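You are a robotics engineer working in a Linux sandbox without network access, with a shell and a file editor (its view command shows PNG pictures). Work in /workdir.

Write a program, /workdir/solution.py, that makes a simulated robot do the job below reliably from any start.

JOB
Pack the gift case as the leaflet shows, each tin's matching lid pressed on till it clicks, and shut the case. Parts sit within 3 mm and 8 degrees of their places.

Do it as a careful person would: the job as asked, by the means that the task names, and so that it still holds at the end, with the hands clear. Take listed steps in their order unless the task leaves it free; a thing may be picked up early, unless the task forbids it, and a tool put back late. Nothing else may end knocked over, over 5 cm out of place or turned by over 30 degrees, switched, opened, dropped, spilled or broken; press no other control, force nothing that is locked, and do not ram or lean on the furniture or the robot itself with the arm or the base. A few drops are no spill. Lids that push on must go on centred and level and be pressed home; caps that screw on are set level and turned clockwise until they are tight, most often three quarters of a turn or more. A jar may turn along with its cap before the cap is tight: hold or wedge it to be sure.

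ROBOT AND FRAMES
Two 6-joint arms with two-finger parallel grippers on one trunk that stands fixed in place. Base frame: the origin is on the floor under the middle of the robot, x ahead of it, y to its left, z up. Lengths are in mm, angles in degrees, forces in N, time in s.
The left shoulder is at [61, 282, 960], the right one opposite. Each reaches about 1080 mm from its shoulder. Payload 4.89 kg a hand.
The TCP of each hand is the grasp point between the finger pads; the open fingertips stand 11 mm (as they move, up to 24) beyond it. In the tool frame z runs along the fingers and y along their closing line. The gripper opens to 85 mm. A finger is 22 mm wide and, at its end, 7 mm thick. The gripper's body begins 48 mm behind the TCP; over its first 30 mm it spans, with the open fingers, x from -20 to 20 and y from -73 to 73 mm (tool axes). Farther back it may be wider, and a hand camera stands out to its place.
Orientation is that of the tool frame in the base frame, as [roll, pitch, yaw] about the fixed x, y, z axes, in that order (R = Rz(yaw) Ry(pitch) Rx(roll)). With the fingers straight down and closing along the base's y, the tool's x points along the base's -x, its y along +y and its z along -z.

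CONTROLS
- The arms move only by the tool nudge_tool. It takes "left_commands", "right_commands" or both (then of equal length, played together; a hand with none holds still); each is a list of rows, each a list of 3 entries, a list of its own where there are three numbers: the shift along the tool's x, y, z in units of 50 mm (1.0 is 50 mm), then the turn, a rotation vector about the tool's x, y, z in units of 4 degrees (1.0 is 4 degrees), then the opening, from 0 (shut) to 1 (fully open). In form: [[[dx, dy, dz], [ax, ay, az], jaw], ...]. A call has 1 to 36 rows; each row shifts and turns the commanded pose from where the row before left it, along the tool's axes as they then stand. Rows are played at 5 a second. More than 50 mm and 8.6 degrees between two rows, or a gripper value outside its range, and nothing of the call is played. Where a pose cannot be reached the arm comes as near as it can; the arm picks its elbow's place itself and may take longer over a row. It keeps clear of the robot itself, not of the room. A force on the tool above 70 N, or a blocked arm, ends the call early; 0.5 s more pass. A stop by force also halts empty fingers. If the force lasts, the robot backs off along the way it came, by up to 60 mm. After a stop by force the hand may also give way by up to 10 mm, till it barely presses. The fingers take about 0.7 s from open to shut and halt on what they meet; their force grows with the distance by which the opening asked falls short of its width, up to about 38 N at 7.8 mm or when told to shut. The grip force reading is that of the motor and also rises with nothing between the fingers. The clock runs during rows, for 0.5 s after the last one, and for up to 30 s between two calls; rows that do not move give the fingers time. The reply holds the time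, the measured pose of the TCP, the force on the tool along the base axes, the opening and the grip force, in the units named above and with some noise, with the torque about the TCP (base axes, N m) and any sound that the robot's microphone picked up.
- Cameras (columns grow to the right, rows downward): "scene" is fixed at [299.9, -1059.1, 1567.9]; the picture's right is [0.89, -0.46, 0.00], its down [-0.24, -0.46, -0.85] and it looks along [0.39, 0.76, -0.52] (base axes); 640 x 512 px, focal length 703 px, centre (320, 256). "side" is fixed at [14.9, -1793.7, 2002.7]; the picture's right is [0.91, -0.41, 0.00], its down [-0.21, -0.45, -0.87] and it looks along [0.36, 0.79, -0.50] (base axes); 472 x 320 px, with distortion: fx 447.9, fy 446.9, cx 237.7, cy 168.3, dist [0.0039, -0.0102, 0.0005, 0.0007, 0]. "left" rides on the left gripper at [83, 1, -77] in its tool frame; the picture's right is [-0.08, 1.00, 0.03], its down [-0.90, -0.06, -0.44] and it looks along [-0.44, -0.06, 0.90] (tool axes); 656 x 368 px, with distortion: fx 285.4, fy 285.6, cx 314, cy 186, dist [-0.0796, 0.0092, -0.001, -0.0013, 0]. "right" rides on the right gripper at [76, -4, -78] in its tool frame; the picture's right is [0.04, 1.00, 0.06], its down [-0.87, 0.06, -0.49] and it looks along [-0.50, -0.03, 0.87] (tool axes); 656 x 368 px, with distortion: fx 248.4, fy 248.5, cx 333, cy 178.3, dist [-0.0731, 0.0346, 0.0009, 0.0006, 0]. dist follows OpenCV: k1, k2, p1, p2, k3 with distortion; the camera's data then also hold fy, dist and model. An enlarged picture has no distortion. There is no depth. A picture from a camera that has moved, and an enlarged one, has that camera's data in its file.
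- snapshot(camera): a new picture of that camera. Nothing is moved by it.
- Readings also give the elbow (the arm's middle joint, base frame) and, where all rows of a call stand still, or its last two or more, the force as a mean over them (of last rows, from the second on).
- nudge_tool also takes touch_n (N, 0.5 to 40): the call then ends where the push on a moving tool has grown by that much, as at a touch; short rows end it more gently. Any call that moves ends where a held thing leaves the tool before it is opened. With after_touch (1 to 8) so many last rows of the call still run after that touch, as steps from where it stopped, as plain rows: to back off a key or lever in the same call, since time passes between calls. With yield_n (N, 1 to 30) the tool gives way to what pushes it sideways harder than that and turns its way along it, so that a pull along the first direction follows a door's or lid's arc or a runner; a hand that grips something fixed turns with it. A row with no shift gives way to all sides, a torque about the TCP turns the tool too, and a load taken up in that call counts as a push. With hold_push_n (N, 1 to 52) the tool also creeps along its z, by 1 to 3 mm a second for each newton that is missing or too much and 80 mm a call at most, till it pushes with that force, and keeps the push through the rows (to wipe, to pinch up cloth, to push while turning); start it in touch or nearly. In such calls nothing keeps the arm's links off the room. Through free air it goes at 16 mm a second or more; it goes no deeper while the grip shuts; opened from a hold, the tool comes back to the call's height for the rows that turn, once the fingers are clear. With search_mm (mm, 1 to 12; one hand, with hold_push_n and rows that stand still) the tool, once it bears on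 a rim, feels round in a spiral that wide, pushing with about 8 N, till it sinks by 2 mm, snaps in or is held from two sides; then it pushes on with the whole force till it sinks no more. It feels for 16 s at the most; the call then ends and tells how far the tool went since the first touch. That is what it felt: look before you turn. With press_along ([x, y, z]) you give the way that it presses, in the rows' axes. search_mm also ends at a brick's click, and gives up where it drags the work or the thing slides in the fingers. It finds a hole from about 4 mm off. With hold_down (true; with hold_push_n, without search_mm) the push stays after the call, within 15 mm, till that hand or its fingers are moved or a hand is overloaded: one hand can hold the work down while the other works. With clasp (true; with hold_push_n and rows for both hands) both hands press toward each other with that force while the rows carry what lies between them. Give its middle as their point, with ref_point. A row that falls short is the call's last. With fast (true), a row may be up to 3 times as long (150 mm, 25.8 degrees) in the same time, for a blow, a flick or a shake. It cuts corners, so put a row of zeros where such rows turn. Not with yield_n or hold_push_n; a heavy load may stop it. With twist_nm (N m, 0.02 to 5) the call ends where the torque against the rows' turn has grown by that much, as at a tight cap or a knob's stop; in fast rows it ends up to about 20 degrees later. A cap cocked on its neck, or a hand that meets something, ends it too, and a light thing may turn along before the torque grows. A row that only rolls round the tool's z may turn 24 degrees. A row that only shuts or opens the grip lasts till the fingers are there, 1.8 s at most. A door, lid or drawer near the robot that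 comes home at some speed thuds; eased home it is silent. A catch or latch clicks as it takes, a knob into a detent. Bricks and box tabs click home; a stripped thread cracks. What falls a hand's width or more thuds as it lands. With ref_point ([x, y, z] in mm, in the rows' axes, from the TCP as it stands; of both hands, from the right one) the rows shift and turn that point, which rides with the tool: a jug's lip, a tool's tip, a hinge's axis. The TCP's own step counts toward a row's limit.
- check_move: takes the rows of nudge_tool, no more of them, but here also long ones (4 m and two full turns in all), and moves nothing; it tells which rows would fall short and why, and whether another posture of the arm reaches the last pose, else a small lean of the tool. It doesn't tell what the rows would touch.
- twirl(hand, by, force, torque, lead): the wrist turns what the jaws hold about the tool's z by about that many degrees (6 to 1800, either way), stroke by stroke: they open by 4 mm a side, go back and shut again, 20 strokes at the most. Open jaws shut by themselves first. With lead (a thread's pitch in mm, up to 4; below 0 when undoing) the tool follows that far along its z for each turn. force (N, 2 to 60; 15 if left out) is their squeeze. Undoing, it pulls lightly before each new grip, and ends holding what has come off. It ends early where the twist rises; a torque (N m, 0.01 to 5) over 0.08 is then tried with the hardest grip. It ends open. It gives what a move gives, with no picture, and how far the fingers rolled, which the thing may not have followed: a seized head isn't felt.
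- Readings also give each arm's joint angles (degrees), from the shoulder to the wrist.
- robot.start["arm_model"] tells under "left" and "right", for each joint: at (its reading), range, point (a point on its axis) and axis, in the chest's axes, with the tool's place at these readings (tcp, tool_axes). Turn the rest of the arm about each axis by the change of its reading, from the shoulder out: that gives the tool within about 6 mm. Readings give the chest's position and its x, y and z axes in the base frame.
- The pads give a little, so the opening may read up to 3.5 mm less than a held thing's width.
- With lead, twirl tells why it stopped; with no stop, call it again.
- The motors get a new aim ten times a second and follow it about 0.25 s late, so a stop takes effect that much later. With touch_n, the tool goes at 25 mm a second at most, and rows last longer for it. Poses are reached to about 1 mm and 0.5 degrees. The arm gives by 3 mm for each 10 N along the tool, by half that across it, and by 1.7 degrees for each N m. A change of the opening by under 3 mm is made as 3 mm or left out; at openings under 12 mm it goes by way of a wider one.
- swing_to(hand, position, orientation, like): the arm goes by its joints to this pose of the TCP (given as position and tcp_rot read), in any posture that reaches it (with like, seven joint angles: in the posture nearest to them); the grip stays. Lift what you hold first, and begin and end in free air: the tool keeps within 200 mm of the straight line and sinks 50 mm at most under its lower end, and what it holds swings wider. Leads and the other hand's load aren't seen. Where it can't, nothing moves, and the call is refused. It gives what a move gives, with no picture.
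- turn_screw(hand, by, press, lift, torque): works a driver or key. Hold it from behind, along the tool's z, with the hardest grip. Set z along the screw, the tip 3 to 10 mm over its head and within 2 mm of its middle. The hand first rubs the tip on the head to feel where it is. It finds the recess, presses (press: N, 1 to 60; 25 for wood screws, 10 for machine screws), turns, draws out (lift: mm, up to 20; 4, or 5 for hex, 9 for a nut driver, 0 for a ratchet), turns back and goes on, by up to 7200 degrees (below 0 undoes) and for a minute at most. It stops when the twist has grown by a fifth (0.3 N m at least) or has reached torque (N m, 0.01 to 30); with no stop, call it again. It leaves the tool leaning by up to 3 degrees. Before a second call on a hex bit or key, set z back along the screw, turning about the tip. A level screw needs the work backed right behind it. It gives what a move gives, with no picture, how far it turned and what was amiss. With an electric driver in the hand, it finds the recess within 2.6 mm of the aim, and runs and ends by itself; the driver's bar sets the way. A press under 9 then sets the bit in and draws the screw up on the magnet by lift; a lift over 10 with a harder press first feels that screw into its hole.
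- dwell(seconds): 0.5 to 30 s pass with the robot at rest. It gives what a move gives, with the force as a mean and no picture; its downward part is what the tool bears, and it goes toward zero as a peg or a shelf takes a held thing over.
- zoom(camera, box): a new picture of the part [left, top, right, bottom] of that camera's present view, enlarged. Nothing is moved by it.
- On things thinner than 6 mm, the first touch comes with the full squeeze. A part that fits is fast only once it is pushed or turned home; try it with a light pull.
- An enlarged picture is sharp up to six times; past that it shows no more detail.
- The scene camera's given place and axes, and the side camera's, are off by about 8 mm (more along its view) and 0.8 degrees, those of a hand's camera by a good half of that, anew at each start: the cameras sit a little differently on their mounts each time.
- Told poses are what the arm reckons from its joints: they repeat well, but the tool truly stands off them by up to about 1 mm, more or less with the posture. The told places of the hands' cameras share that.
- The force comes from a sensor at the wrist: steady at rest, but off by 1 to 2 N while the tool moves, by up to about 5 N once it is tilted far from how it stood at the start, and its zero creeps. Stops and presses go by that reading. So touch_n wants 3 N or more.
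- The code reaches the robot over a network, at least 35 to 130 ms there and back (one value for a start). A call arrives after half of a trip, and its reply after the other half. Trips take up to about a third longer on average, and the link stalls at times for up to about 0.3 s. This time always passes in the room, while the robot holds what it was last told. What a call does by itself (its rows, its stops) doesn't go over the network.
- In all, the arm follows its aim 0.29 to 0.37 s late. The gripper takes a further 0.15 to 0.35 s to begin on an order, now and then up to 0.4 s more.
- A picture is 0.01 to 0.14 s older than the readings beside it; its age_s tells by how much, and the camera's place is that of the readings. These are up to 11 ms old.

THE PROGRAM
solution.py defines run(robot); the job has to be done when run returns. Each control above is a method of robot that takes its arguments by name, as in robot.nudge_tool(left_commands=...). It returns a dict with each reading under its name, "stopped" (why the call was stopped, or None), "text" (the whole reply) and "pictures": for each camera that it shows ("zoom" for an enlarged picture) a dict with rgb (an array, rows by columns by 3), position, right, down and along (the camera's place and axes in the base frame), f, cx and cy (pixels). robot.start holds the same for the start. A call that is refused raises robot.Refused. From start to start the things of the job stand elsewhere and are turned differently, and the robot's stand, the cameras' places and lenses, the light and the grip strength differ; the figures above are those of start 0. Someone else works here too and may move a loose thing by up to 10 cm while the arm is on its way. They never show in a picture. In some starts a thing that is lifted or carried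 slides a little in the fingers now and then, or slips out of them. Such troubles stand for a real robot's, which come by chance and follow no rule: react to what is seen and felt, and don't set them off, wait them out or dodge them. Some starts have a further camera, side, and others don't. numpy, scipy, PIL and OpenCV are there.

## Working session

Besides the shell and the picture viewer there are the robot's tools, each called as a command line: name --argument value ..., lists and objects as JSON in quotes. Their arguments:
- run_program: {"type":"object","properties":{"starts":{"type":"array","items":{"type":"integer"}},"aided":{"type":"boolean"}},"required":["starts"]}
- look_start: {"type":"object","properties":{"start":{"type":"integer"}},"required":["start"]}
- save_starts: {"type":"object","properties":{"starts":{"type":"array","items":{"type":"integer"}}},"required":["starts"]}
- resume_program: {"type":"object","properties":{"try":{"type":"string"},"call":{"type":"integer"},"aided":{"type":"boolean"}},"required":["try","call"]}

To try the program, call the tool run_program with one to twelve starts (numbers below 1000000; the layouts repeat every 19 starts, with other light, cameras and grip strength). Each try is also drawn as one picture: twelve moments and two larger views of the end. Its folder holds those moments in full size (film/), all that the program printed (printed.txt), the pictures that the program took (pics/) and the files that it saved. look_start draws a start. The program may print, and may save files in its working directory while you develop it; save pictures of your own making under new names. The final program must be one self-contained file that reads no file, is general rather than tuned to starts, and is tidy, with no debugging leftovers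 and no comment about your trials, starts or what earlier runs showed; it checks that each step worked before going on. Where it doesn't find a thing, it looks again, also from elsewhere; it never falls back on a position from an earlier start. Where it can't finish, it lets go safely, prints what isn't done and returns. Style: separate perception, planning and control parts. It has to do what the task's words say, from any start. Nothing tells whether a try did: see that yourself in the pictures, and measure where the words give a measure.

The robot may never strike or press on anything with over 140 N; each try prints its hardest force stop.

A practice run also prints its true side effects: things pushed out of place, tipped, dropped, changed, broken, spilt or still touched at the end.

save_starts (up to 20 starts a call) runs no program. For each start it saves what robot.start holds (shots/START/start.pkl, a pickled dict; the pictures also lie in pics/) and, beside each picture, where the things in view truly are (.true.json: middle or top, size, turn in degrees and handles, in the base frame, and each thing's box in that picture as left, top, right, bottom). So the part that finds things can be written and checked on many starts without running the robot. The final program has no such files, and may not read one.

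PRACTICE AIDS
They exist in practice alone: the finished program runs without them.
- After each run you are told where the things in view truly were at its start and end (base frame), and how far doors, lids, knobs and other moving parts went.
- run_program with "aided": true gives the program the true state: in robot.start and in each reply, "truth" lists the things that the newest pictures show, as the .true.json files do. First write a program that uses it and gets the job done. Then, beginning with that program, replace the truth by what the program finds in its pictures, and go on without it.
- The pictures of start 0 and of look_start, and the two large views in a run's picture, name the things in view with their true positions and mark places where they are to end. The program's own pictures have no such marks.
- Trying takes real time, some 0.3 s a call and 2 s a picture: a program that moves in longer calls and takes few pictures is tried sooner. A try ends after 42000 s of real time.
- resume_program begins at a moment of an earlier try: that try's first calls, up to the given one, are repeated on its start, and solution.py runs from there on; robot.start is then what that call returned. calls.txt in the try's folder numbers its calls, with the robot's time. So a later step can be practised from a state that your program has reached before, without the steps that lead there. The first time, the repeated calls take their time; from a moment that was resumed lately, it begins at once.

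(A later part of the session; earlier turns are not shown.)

run_program --starts '[61,63,64,65,66,67,68,71]'

```text
start 61: the program ran to its end; ended at 753 s after 314 calls; force stops 0; side effects: none; picture: runs/026_start61/film.png
truly, at the start (base frame, mm): gift case middle [863.0, -71.0, 754.0], turned 90.0 degrees; gift tin middle [864.0, 217.0, 762.0], turned -10.0 degrees; gift tin middle [691.0, 187.0, 762.0], turned 138.0 degrees; gift tin middle [951.0, 261.0, 762.0], turned -161.0 degrees; gift tin middle [866.0, 364.0, 762.0], turned -98.0 degrees; gift tin middle [688.0, 254.0, 762.0], turned -92.0 degrees; tea infuser middle [722.0, 354.0, 761.0], turned 77.0 degrees; sand timer middle [881.0, 119.0, 764.0], turned -6.0 degrees; bamboo scoop middle [821.0, -289.0, 749.0], turned 174.0 degrees; gift tin lid middle [850.0, -411.0, 746.0], turned 169.0 degrees; gift tin lid middle [660.0, -147.0, 746.0], turned -164.0 degrees; gift tin lid middle [737.0, -424.0, 746.0], turned 39.0 degrees; gift tin lid middle [669.0, -401.0, 746.0], turned -136.0 degrees; gift tin lid middle [672.0, -300.0, 746.0], turned 170.0 degrees; gift case lid middle [710.0, -72.0, 849.0], turned to 110.0 degrees (shut 0.0, open 110.0)
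truly, at the end (base frame, mm): gift case middle [866.0, -75.0, 754.0], turned 88.0 degrees; gift tin middle [807.0, -139.0, 768.0], turned 119.0 degrees; gift tin middle [809.0, -73.0, 768.0], turned -124.0 degrees; gift tin middle [811.0, -9.0, 768.0], turned 48.0 degrees; gift tin middle [872.0, -141.0, 768.0], turned 140.0 degrees; gift tin middle [874.0, -75.0, 768.0], turned -4.0 degrees; tea infuser middle [874.0, -10.0, 767.0], turned 18.0 degrees; sand timer middle [933.0, -6.0, 770.0], turned 74.0 degrees; bamboo scoop middle [930.0, -106.0, 767.0], turned -92.0 degrees; gift tin lid middle [807.0, -139.0, 788.0], turned -42.0 degrees; gift tin lid middle [809.0, -73.0, 788.0], turned -44.0 degrees; gift tin lid middle [811.0, -9.0, 788.0], turned -173.0 degrees; gift tin lid middle [872.0, -141.0, 788.0], turned -77.0 degrees; gift tin lid middle [874.0, -75.0, 788.0], turned -152.0 degrees
truly, parts that move: gift case lid turns from 0 (shut) to 110 (open) degrees: 110 at the start, -0 to 110 on the way, -0 at the end
The red tin: it is not where it should be.
The case is packed and shut.
calls 314 pics 74 real 922 cpu 124 mem 347

start 63: the program ran to its end; ended at 602 s after 286 calls; force stops 0; side effects: none; picture: runs/026_start63/film.png
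truly, at the start (base frame, mm): gift case middle [886.0, 110.0, 747.0], turned -40.0 degrees; gift tin middle [666.0, 477.0, 756.0], turned -71.0 degrees; gift tin middle [708.0, 402.0, 756.0], turned -23.0 degrees; gift tin middle [765.0, 494.0, 756.0], turned 47.0 degrees; gift tin middle [647.0, 45.0, 756.0], turned 46.0 degrees; gift tin middle [654.0, 356.0, 756.0], turned 20.0 degrees; tea infuser middle [837.0, 384.0, 755.0], turned 103.0 degrees; sand timer middle [667.0, 303.0, 758.0], turned 142.0 degrees; bamboo scoop middle [673.0, -183.0, 742.0], turned -78.0 degrees; gift tin lid middle [713.0, -295.0, 739.0], turned -157.0 degrees; gift tin lid middle [924.0, -145.0, 739.0], turned -22.0 degrees; gift tin lid middle [763.0, -128.0, 739.0], turned -46.0 degrees; gift tin lid middle [709.0, -59.0, 739.0], turned -23.0 degrees; gift tin lid middle [922.0, -263.0, 739.0], turned 27.0 degrees
truly, at the end (base frame, mm): gift case middle [887.0, 109.0, 747.0], turned -40.0 degrees; gift tin middle [874.0, 196.0, 762.0], turned -81.0 degrees; gift tin middle [925.0, 154.0, 762.0], turned -19.0 degrees; gift tin middle [975.0, 111.0, 762.0], turned -123.0 degrees; gift tin middle [831.0, 145.0, 762.0], turned 54.0 degrees; gift tin middle [882.0, 103.0, 762.0], turned -40.0 degrees; tea infuser middle [933.0, 61.0, 761.0], turned 106.0 degrees; sand timer middle [899.0, 13.0, 764.0], turned -118.0 degrees; bamboo scoop middle [822.0, 79.0, 761.0], turned -40.0 degrees; gift tin lid middle [874.0, 196.0, 781.0], turned -27.0 degrees; gift tin lid middle [925.0, 154.0, 781.0], turned 9.0 degrees; gift tin lid middle [975.0, 111.0, 781.0], turned -6.0 degrees; gift tin lid middle [831.0, 145.0, 781.0], turned 11.0 degrees; gift tin lid middle [882.0, 103.0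, 781.0], turned 47.0 degrees
truly, parts that move: gift case lid turns from 0 (shut) to 110 (open) degrees: 110 at the start, -0 to 110 on the way, -0 at the end
The case is packed and shut.
calls 286 pics 64 real 781 cpu 100 mem 328

start 64: the program ran to its end; ended at 634 s after 301 calls; force stops 0; side effects: none; picture: runs/026_start64/film.png
truly, at the start (base frame, mm): gift case middle [852.0, -84.0, 742.0], turned -112.0 degrees; gift tin middle [910.0, 105.0, 751.0], turned -104.0 degrees; gift tin middle [826.0, 99.0, 751.0], turned 32.0 degrees; gift tin middle [723.0, 219.0, 751.0], turned 17.0 degrees; gift tin middle [686.0, 55.0, 751.0], turned -47.0 degrees; gift tin middle [691.0, 126.0, 751.0], turned 23.0 degrees; tea infuser middle [816.0, 236.0, 750.0], turned 13.0 degrees; sand timer middle [669.0, -105.0, 753.0], turned -142.0 degrees; bamboo scoop middle [760.0, -281.0, 737.0], turned -114.0 degrees; gift tin lid middle [754.0, -416.0, 734.0], turned -73.0 degrees; gift tin lid middle [582.0, -531.0, 734.0], turned 29.0 degrees; gift tin lid middle [674.0, -376.0, 734.0], turned 166.0 degrees; gift tin lid middle [715.0, -491.0, 734.0], turned -176.0 degrees; gift tin lid middle [867.0, -256.0, 734.0], turned -67.0 degrees
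truly, at the end (base frame, mm): gift case middle [851.0, -84.0, 742.0], turned -112.0 degrees; gift tin middle [932.0, -44.0, 758.0], turned -106.0 degrees; gift tin middle [907.0, -106.0, 758.0], turned 21.0 degrees; gift tin middle [882.0, -168.0, 758.0], turned -25.0 degrees; gift tin middle [869.0, -19.0, 758.0], turned -58.0 degrees; gift tin middle [844.0, -81.0, 758.0], turned 2.0 degrees; tea infuser middle [819.0, -144.0, 756.0], turned -49.0 degrees; sand timer middle [762.0, -127.0, 760.0], turned -144.0 degrees; bamboo scoop middle [801.0, -31.0, 756.0], turned -112.0 degrees; gift tin lid middle [932.0, -44.0, 778.0], turned -44.0 degrees; gift tin lid middle [907.0, -106.0, 778.0], turned -3.0 degrees; gift tin lid middle [882.0, -168.0, 778.0], turned -165.0 degrees; gift tin lid middle [869.0, -19.0, 778.0], turned -128.0 degrees; gift tin lid middle [844.0, -81.0, 778.0], turned -119.0 degrees
truly, parts that move: gift case lid turns from 0 (shut) to 110 (open) degrees: 110 at the start, -0 to 110 on the way, -0 at the end
The case is packed and shut.
calls 301 pics 70 real 798 cpu 115 mem 453

start 65: the program ran to its end; ended at 827 s after 335 calls; force stops 0; side effects: none; picture: runs/026_start65/film.png
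truly, at the start (base frame, mm): gift case middle [855.0, 169.0, 754.0], turned -158.0 degrees; gift tin middle [730.0, 315.0, 762.0], turned 55.0 degrees; gift tin middle [738.0, 402.0, 762.0], turned 93.0 degrees; gift tin middle [674.0, 545.0, 762.0], turned -74.0 degrees; gift tin middle [643.0, 348.0, 762.0], turned 136.0 degrees; gift tin middle [887.0, 390.0, 762.0], turned 96.0 degrees; tea infuser middle [717.0, 506.0, 761.0], turned -165.0 degrees; sand timer middle [610.0, 386.0, 764.0], turned 0.0 degrees; bamboo scoop middle [922.0, -103.0, 749.0], turned -121.0 degrees; gift tin lid middle [688.0, -134.0, 746.0], turned 106.0 degrees; gift tin lid middle [688.0, 167.0, 746.0], turned 179.0 degrees; gift tin lid middle [612.0, 229.0, 746.0], turned 120.0 degrees; gift tin lid middle [850.0, -257.0, 746.0], turned -40.0 degrees; gift tin lid middle [710.0, -216.0, 746.0], turned 16.0 degrees
truly, at the end (base frame, mm): gift case middle [856.0, 169.0, 754.0], turned -158.0 degrees; gift tin middle [934.0, 141.0, 768.0], turned 27.0 degrees; gift tin middle [877.0, 119.0, 768.0], turned -26.0 degrees; gift tin middle [821.0, 96.0, 768.0], turned -112.0 degrees; gift tin middle [912.0, 198.0, 768.0], turned 128.0 degrees; gift tin middle [853.0, 176.0, 768.0], turned 77.0 degrees; tea infuser middle [798.0, 153.0, 767.0], turned -123.0 degrees; sand timer middle [771.0, 201.0, 770.0], turned -18.0 degrees; bamboo scoop middle [860.0, 236.0, 767.0], turned -158.0 degrees; gift tin lid middle [934.0, 141.0, 786.0], turned 109.0 degrees; gift tin lid middle [877.0, 119.0, 786.0], turned 81.0 degrees; gift tin lid middle [821.0, 96.0, 786.0], turned 22.0 degrees; gift tin lid middle [912.0, 198.0, 786.0], turned -29.0 degrees; gift tin lid middle [853.0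, 176.0, 786.0], turned 64.0 degrees
truly, parts that move: gift case lid turns from 0 (shut) to 110 (open) degrees: 110 at the start, -0 to 110 on the way, -0 at the end
The white lid: it slipped out of the fingers.
The wooden scoop: it slipped out of the fingers.
The case is packed and shut.
calls 335 pics 84 real 1058 cpu 226 mem 350

start 66: the program ran to its end; ended at 599 s after 286 calls; force stops 0; side effects: none; picture: runs/026_start66/film.png
truly, at the start (base frame, mm): gift case middle [833.0, 53.0, 744.0], turned 86.0 degrees; gift tin middle [791.0, 319.0, 752.0], turned 179.0 degrees; gift tin middle [720.0, 351.0, 752.0], turned -125.0 degrees; gift tin middle [726.0, 256.0, 752.0], turned 178.0 degrees; gift tin middle [974.0, 222.0, 752.0], turned 67.0 degrees; gift tin middle [872.0, 254.0, 752.0], turned 42.0 degrees; tea infuser middle [949.0, 421.0, 751.0], turned -179.0 degrees; sand timer middle [914.0, 314.0, 754.0], turned 151.0 degrees; bamboo scoop middle [914.0, -264.0, 739.0], turned -105.0 degrees; gift tin lid middle [651.0, -133.0, 736.0], turned 156.0 degrees; gift tin lid middle [914.0, -161.0, 736.0], turned -38.0 degrees; gift tin lid middle [736.0, -261.0, 736.0], turned 130.0 degrees; gift tin lid middle [619.0, -398.0, 736.0], turned 124.0 degrees; gift tin lid middle [754.0, -360.0, 736.0], turned 118.0 degrees; gift case lid middle [686.0, 64.0, 835.0], turned to 110.0 degrees (shut 0.0, open 110.0)
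truly, at the end (base frame, mm): gift case middle [833.0, 53.0, 744.0], turned 86.0 degrees; gift tin middle [775.0, -6.0, 758.0], turned -45.0 degrees; gift tin middle [779.0, 57.0, 758.0], turned 83.0 degrees; gift tin middle [784.0, 119.0, 758.0], turned 24.0 degrees; gift tin middle [837.0, -10.0, 758.0], turned -17.0 degrees; gift tin middle [842.0, 53.0, 758.0], turned 28.0 degrees; tea infuser middle [846.0, 115.0, 757.0], turned 126.0 degrees; sand timer middle [901.0, 116.0, 760.0], turned 136.0 degrees; bamboo scoop middle [894.0, 20.0, 757.0], turned -94.0 degrees; gift tin lid middle [775.0, -6.0, 777.0], turned -177.0 degrees; gift tin lid middle [779.0, 57.0, 777.0], turned 48.0 degrees; gift tin lid middle [784.0, 119.0, 777.0], turned -94.0 degrees; gift tin lid middle [837.0, -10.0, 777.0], turned -180.0 degrees; gift tin lid middle [842.0, 53.0, 777.0], turned 84.0 degrees
truly, parts that move: gift case lid turns from 0 (shut) to 110 (open) degrees: 110 at the start, -0 to 110 on the way, -0 at the end
The case is packed and shut.
calls 286 pics 64 real 746 cpu 100 mem 347

start 67: the program ran to its end; ended at 852 s after 347 calls; force stops 0; side effects: none; picture: runs/026_start67/film.png
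truly, at the start (base frame, mm): gift case middle [838.0, -64.0, 748.0], turned -4.0 degrees; gift tin middle [768.0, 383.0, 757.0], turned 74.0 degrees; gift tin middle [696.0, 106.0, 757.0], turned 107.0 degrees; gift tin middle [690.0, 283.0, 757.0], turned -126.0 degrees; gift tin middle [822.0, 280.0, 757.0], turned -67.0 degrees; gift tin middle [1023.0, 182.0, 757.0], turned -111.0 degrees; tea infuser middle [911.0, 330.0, 756.0], turned -1.0 degrees; sand timer middle [768.0, 144.0, 759.0], turned 21.0 degrees; bamboo scoop middle [628.0, -366.0, 743.0], turned -89.0 degrees; gift tin lid middle [756.0, -221.0, 741.0], turned -104.0 degrees; gift tin lid middle [650.0, -85.0, 741.0], turned -6.0 degrees; gift tin lid middle [645.0, 61.0, 741.0], turned -115.0 degrees; gift tin lid middle [596.0, -155.0, 741.0], turned -122.0 degrees; gift tin lid middle [832.0, -250.0, 741.0], turned -49.0 degrees; gift case lid middle [849.0, 82.0, 839.0], turned to 110.0 degrees (shut 0.0, open 110.0)
truly, at the end (base frame, mm): gift case middle [842.0, -66.0, 748.0], turned -4.0 degrees; gift tin middle [784.0, -7.0, 762.0], turned 110.0 degrees; gift tin middle [847.0, -11.0, 762.0], turned -158.0 degrees; gift tin middle [908.0, -16.0, 762.0], turned -91.0 degrees; gift tin middle [780.0, -70.0, 762.0], turned -87.0 degrees; gift tin middle [842.0, -74.0, 762.0], turned 164.0 degrees; tea infuser middle [904.0, -79.0, 761.0], turned -55.0 degrees; sand timer middle [905.0, -133.0, 764.0], turned 112.0 degrees; bamboo scoop middle [810.0, -126.0, 761.0], turned -4.0 degrees; gift tin lid middle [784.0, -7.0, 781.0], turned -75.0 degrees; gift tin lid middle [847.0, -11.0, 781.0], turned 19.0 degrees; gift tin lid middle [908.0, -16.0, 781.0], turned -99.0 degrees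; gift tin lid middle [780.0, -70.0, 781.0], turned -126.0 degrees; gift tin lid middle [842.0, -74.0, 781.0], turned -9.0 degrees
truly, parts that move: gift case lid turns from 0 (shut) to 110 (open) degrees: 110 at the start, -0 to 110 on the way, -0 at the end
The blue tin: it slipped out of the fingers.
The white lid: it slipped out of the fingers.
The case is packed and shut.
calls 347 pics 84 real 1038 cpu 165 mem 337

start 68: the program ran to its end; ended at 698 s after 310 calls; force stops 0; side effects: none; picture: runs/026_start68/film.png
truly, at the start (base frame, mm): gift case middle [786.0, 6.0, 759.0], turned -98.0 degrees; gift tin middle [679.0, 395.0, 768.0], turned 44.0 degrees; gift tin middle [853.0, 287.0, 768.0], turned -27.0 degrees; gift tin middle [872.0, 150.0, 768.0], turned 174.0 degrees; gift tin middle [775.0, 228.0, 768.0], turned 63.0 degrees; gift tin middle [905.0, 253.0, 768.0], turned -78.0 degrees; tea infuser middle [669.0, 183.0, 767.0], turned 137.0 degrees; sand timer middle [627.0, 62.0, 770.0], turned 61.0 degrees; bamboo scoop middle [878.0, -264.0, 754.0], turned 80.0 degrees; gift tin lid middle [615.0, -317.0, 751.0], turned 91.0 degrees; gift tin lid middle [700.0, -281.0, 751.0], turned 141.0 degrees; gift tin lid middle [612.0, -115.0, 751.0], turned -58.0 degrees; gift tin lid middle [634.0, -235.0, 751.0], turned 11.0 degrees; gift tin lid middle [747.0, -146.0, 751.0], turned 2.0 degrees
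truly, at the end (base frame, mm): gift case middle [787.0, 6.0, 759.0], turned -98.0 degrees; gift tin middle [855.0, 64.0, 774.0], turned -12.0 degrees; gift tin middle [846.0, -2.0, 774.0], turned -75.0 degrees; gift tin middle [836.0, -69.0, 774.0], turned 156.0 degrees; gift tin middle [789.0, 73.0, 774.0], turned 15.0 degrees; gift tin middle [780.0, 7.0, 774.0], turned -96.0 degrees; tea infuser middle [770.0, -59.0, 773.0], turned 89.0 degrees; sand timer middle [710.0, -57.0, 776.0], turned 52.0 degrees; bamboo scoop middle [726.0, 46.0, 773.0], turned 82.0 degrees; gift tin lid middle [855.0, 64.0, 794.0], turned 101.0 degrees; gift tin lid middle [846.0, -2.0, 794.0], turned 92.0 degrees; gift tin lid middle [836.0, -69.0, 794.0], turned -47.0 degrees; gift tin lid middle [789.0, 73.0, 794.0], turned -3.0 degrees; gift tin lid middle [780.0, 7.0, 794.0], turned -7.0 degrees
truly, parts that move: gift case lid turns from 0 (shut) to 110 (open) degrees: 110 at the start, -0 to 110 on the way, -0 at the end
The green lid: it slipped out of the fingers.
The case is packed and shut.
calls 310 pics 74 real 866 cpu 116 mem 339

start 71: the program ran to its end; ended at 832 s after 347 calls; force stops 0; side effects: none; picture: runs/026_start71/film.png
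truly, at the start (base frame, mm): gift case middle [852.0, 404.0, 757.0], turned -71.0 degrees; gift tin middle [627.0, 498.0, 767.0], turned 37.0 degrees; gift tin middle [780.0, 616.0, 767.0], turned -76.0 degrees; gift tin middle [723.0, 235.0, 767.0], turned -145.0 degrees; gift tin middle [750.0, 732.0, 767.0], turned -41.0 degrees; gift tin middle [769.0, 178.0, 767.0], turned 29.0 degrees; tea infuser middle [683.0, 399.0, 766.0], turned 46.0 degrees; sand timer middle [530.0, 430.0, 769.0], turned 162.0 degrees; bamboo scoop middle [935.0, 52.0, 752.0], turned 169.0 degrees; gift tin lid middle [870.0, 136.0, 749.0], turned -8.0 degrees; gift tin lid middle [660.0, 1.0, 749.0], turned 10.0 degrees; gift tin lid middle [862.0, -49.0, 749.0], turned -31.0 degrees; gift tin lid middle [704.0, -81.0, 749.0], turned -93.0 degrees; gift tin lid middle [661.0, 169.0, 749.0], turned -171.0 degrees
truly, at the end (base frame, mm): gift case middle [878.0, 525.0, 757.0], turned -92.0 degrees; gift tin middle [940.0, 590.0, 773.0], turned 54.0 degrees; gift tin middle [937.0, 523.0, 773.0], turned -100.0 degrees; gift tin middle [934.0, 457.0, 773.0], turned -121.0 degrees; gift tin middle [873.0, 592.0, 773.0], turned -33.0 degrees; gift tin middle [870.0, 526.0, 773.0], turned 65.0 degrees; tea infuser middle [868.0, 459.0, 772.0], turned -6.0 degrees; sand timer middle [809.0, 455.0, 775.0], turned 163.0 degrees; bamboo scoop middle [814.0, 559.0, 772.0], turned -92.0 degrees; gift tin lid middle [940.0, 590.0, 793.0], turned 47.0 degrees; gift tin lid middle [937.0, 523.0, 793.0], turned -12.0 degrees; gift tin lid middle [934.0, 457.0, 793.0], turned 26.0 degrees; gift tin lid middle [873.0, 592.0, 793.0], turned -15.0 degrees; gift tin lid middle [870.0, 526.0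, 793.0], turned -123.0 degrees; gift case lid middle [1034.0, 518.0, 855.0], turned to 110.0 degrees (shut 0.0, open 110.0)
truly, parts that move: gift case lid turns from 0 (shut) to 110 (open) degrees: 110 at the start, 110 to 110 on the way, 110 at the end
The white tin: it hangs askew in the fingers.
The red tin: it is not where it should be.
The wooden timer: it slipped out of the fingers.
The cover: it is out of reach.
The cover: it is out of reach.
dev abort
calls 347 pics 96 real 1084 cpu 241 mem 369
```

```bash
cd /workdir/exp; ./lg 026_start71 'calibrate' 8; ./lg 026_start71 'TAKE white tin' 32 all; ./lg 026_start71 'REVIEW' 6
```

```text
20/8 calibrate 0.81 [852.2 404.3 772.4] 1.01
20/8 calibrate 0.57 [900.7 421. 772.7] 1.01
20/8 calibrate 0.36 [841.6 409.9 772.6] 0.99
20/8 calibrate 0.38 [825.2 457.1 772.2] 1.01
20/8 cover 110.00
20/8 leaflet 0.96
20/8 on_bench blue tin 0.58 [750.1 732.1 767.4] [0. 0. 1.]
20/8 on_bench yellow tin 0.64 [723.4 235.2 767.4] [0. 0. 1.]
20/8 TAKE white tin left [769.5 178.4 767.5] [-10. -0. 0.] way [ 0. 0. 63.3] to [844.6 401.6 799. ] cost 20
21/8 r 16 [ 430.5 -569.6 1081.8] F [ 0.2 0.6 -0.2] w 85.30 
22/8 l 2 [ 430.6 569.2 1080.3] F [0. 0.2 0.3] w 62.40 
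23/8 l 20 [769.2 178.3 855.7] F [ 0.1 0.5 -0.1] w 62.40 
24/9 seen is_there white tin 0.43 [ 0.2 -0.7 0. ] [ 0. 0. -0.]
25/9 l 14 touch=6.0 [769.6 177.8 793. ] F [0. 0. 0.4] w 62.40 
26/10 seen is_there white tin 0.57 [-0.4 0.1 -0. ] [ 0. 0. -0.]
27/10 l 2 [769.5 177.8 793.4] F [-0.2 0. 0.5] w 46.40 
28/10 l 27 [845.3 400.9 832.4] F [-0.4 -2. 0.8] w 46.40 
29/11 hold white tin 0.20 [ 1.9 -0.1 11.1] [ 0. 10.4 -0. ]
29/11 TROUBLE it hangs askew in the fingers
29/11 WITHDRAW
30/11 l 32 [770.4 43.2 805.9] F [0.6 1.8 3.8] w 45.90 
31/11 l 8 touch=6.0 [769.9 42.4 805.4] F [ 0.7 -0.1 -0.6] w 45.90 stop 3 (left hand): the force on th 
32/11 l 2 [770.2 43.6 805.4] F [ 0.2 -0.2 0.1] w 53.20 
33/11 l 3 [770.2 43.6 833.1] F [ 0.1 -0.4 -0.4] w 53.20 
33/11 FIND white tin
34/11 l 5 [769.4 43.6 875. ] F [ 0.4 -0.3 -0.5] w 53.20 
35/11 l 13 [ 750.6 33.9 1008.6] F [ 0.3 0.3 -0.2] w 53.20 
36/11 l 2 [ 750.6 34. 1008.6] F [ 0.6 0.3 -0.3] w 85.30 
38/12 l 19 [ 777.7 23.4 1009.1] F [ 0.2 0.2 -0.3] w 85.30 
39/13 on_bench white tin 0.73 [767.9 43.7 767.4] [ 0. 0. -1.]
39/13 on_bench white tin 0.27 [770.3 41.4 767.4] [0.6 0.8 0. ]
39/13 on_things white tin 0.56 [666.6 149.9 773.2] [0. 0. 1.]
39/13 on_things white tin 0.52 [662. 164. 785.2] [-0.2 0.8 -0.6]
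40/13 l 19 [743.8 67.2 893. ] F [-0.5 0. 1.2] w 85.30 
43/15 l 18 [743.7 19.6 893. ] F [ 0.2 -0.5 0.5] w 85.30 
45/17 on_bench white tin 0.64 [767.7 44. 767.6] [ 0. 0. -1.]
45/17 on_bench white tin 0.32 [767.6 45. 767.4] [-0.9 -0.4 -0. ]
45/17 on_things white tin 0.00 False False
45/17 on_things white tin 0.00 False False
45/17 REVIEW
45/17 REVIEW
49/19 case 0.02 [-0. -0.4 -0. ] 0.00
49/19 case 0.81 [ 24.7 121. 0.1] -22.13
49/19 TAKE white tin left [767.7 44. 767.6] [-19.9 -0. 0. ] way [ 0. 0. 63.3] to [868.9 525.6 799.1] cost 20
52/20 seen is_there white tin 0.48 [ 0.1 -0.4 0. ] [0. 0. 0.]
54/21 seen is_there white tin 0.57 [0.2 0.3 0. ] [0. 0. 0.]
```

View /workdir/runs/026_start71/film.png

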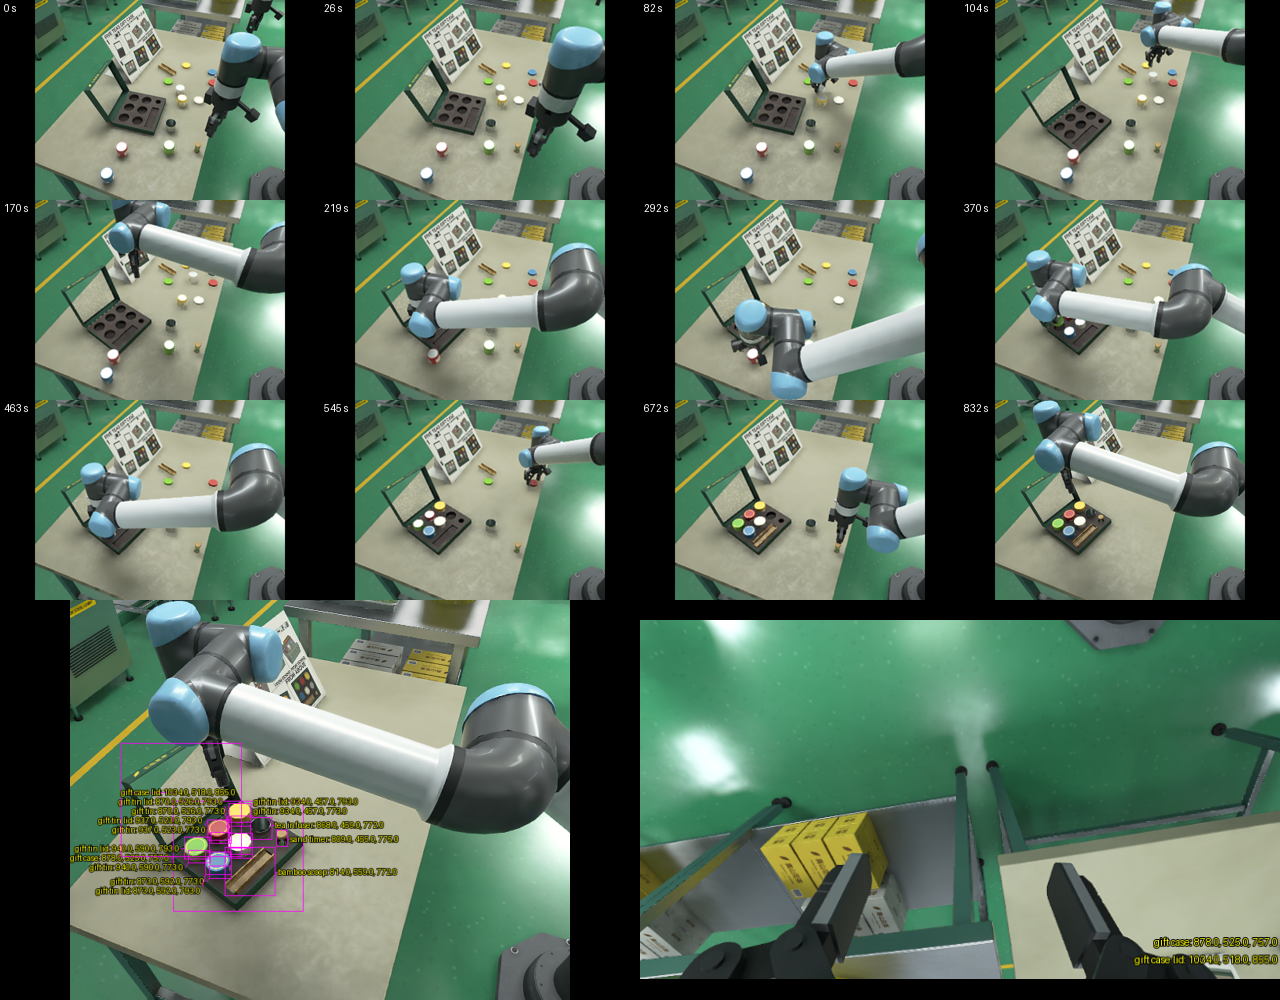

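```bash
cd /workdir && wc -l src/*
```

```text
   306 src/a_base.py
   221 src/b_view.py
   173 src/b_view2.py
   254 src/b_view3.py
    61 src/b_view4.py
    88 src/b_view5.py
   120 src/c_plan.py
   204 src/c_plan2.py
   133 src/c_plan3.py
   141 src/d_control.py
   449 src/e_job.py
  2150 total
```

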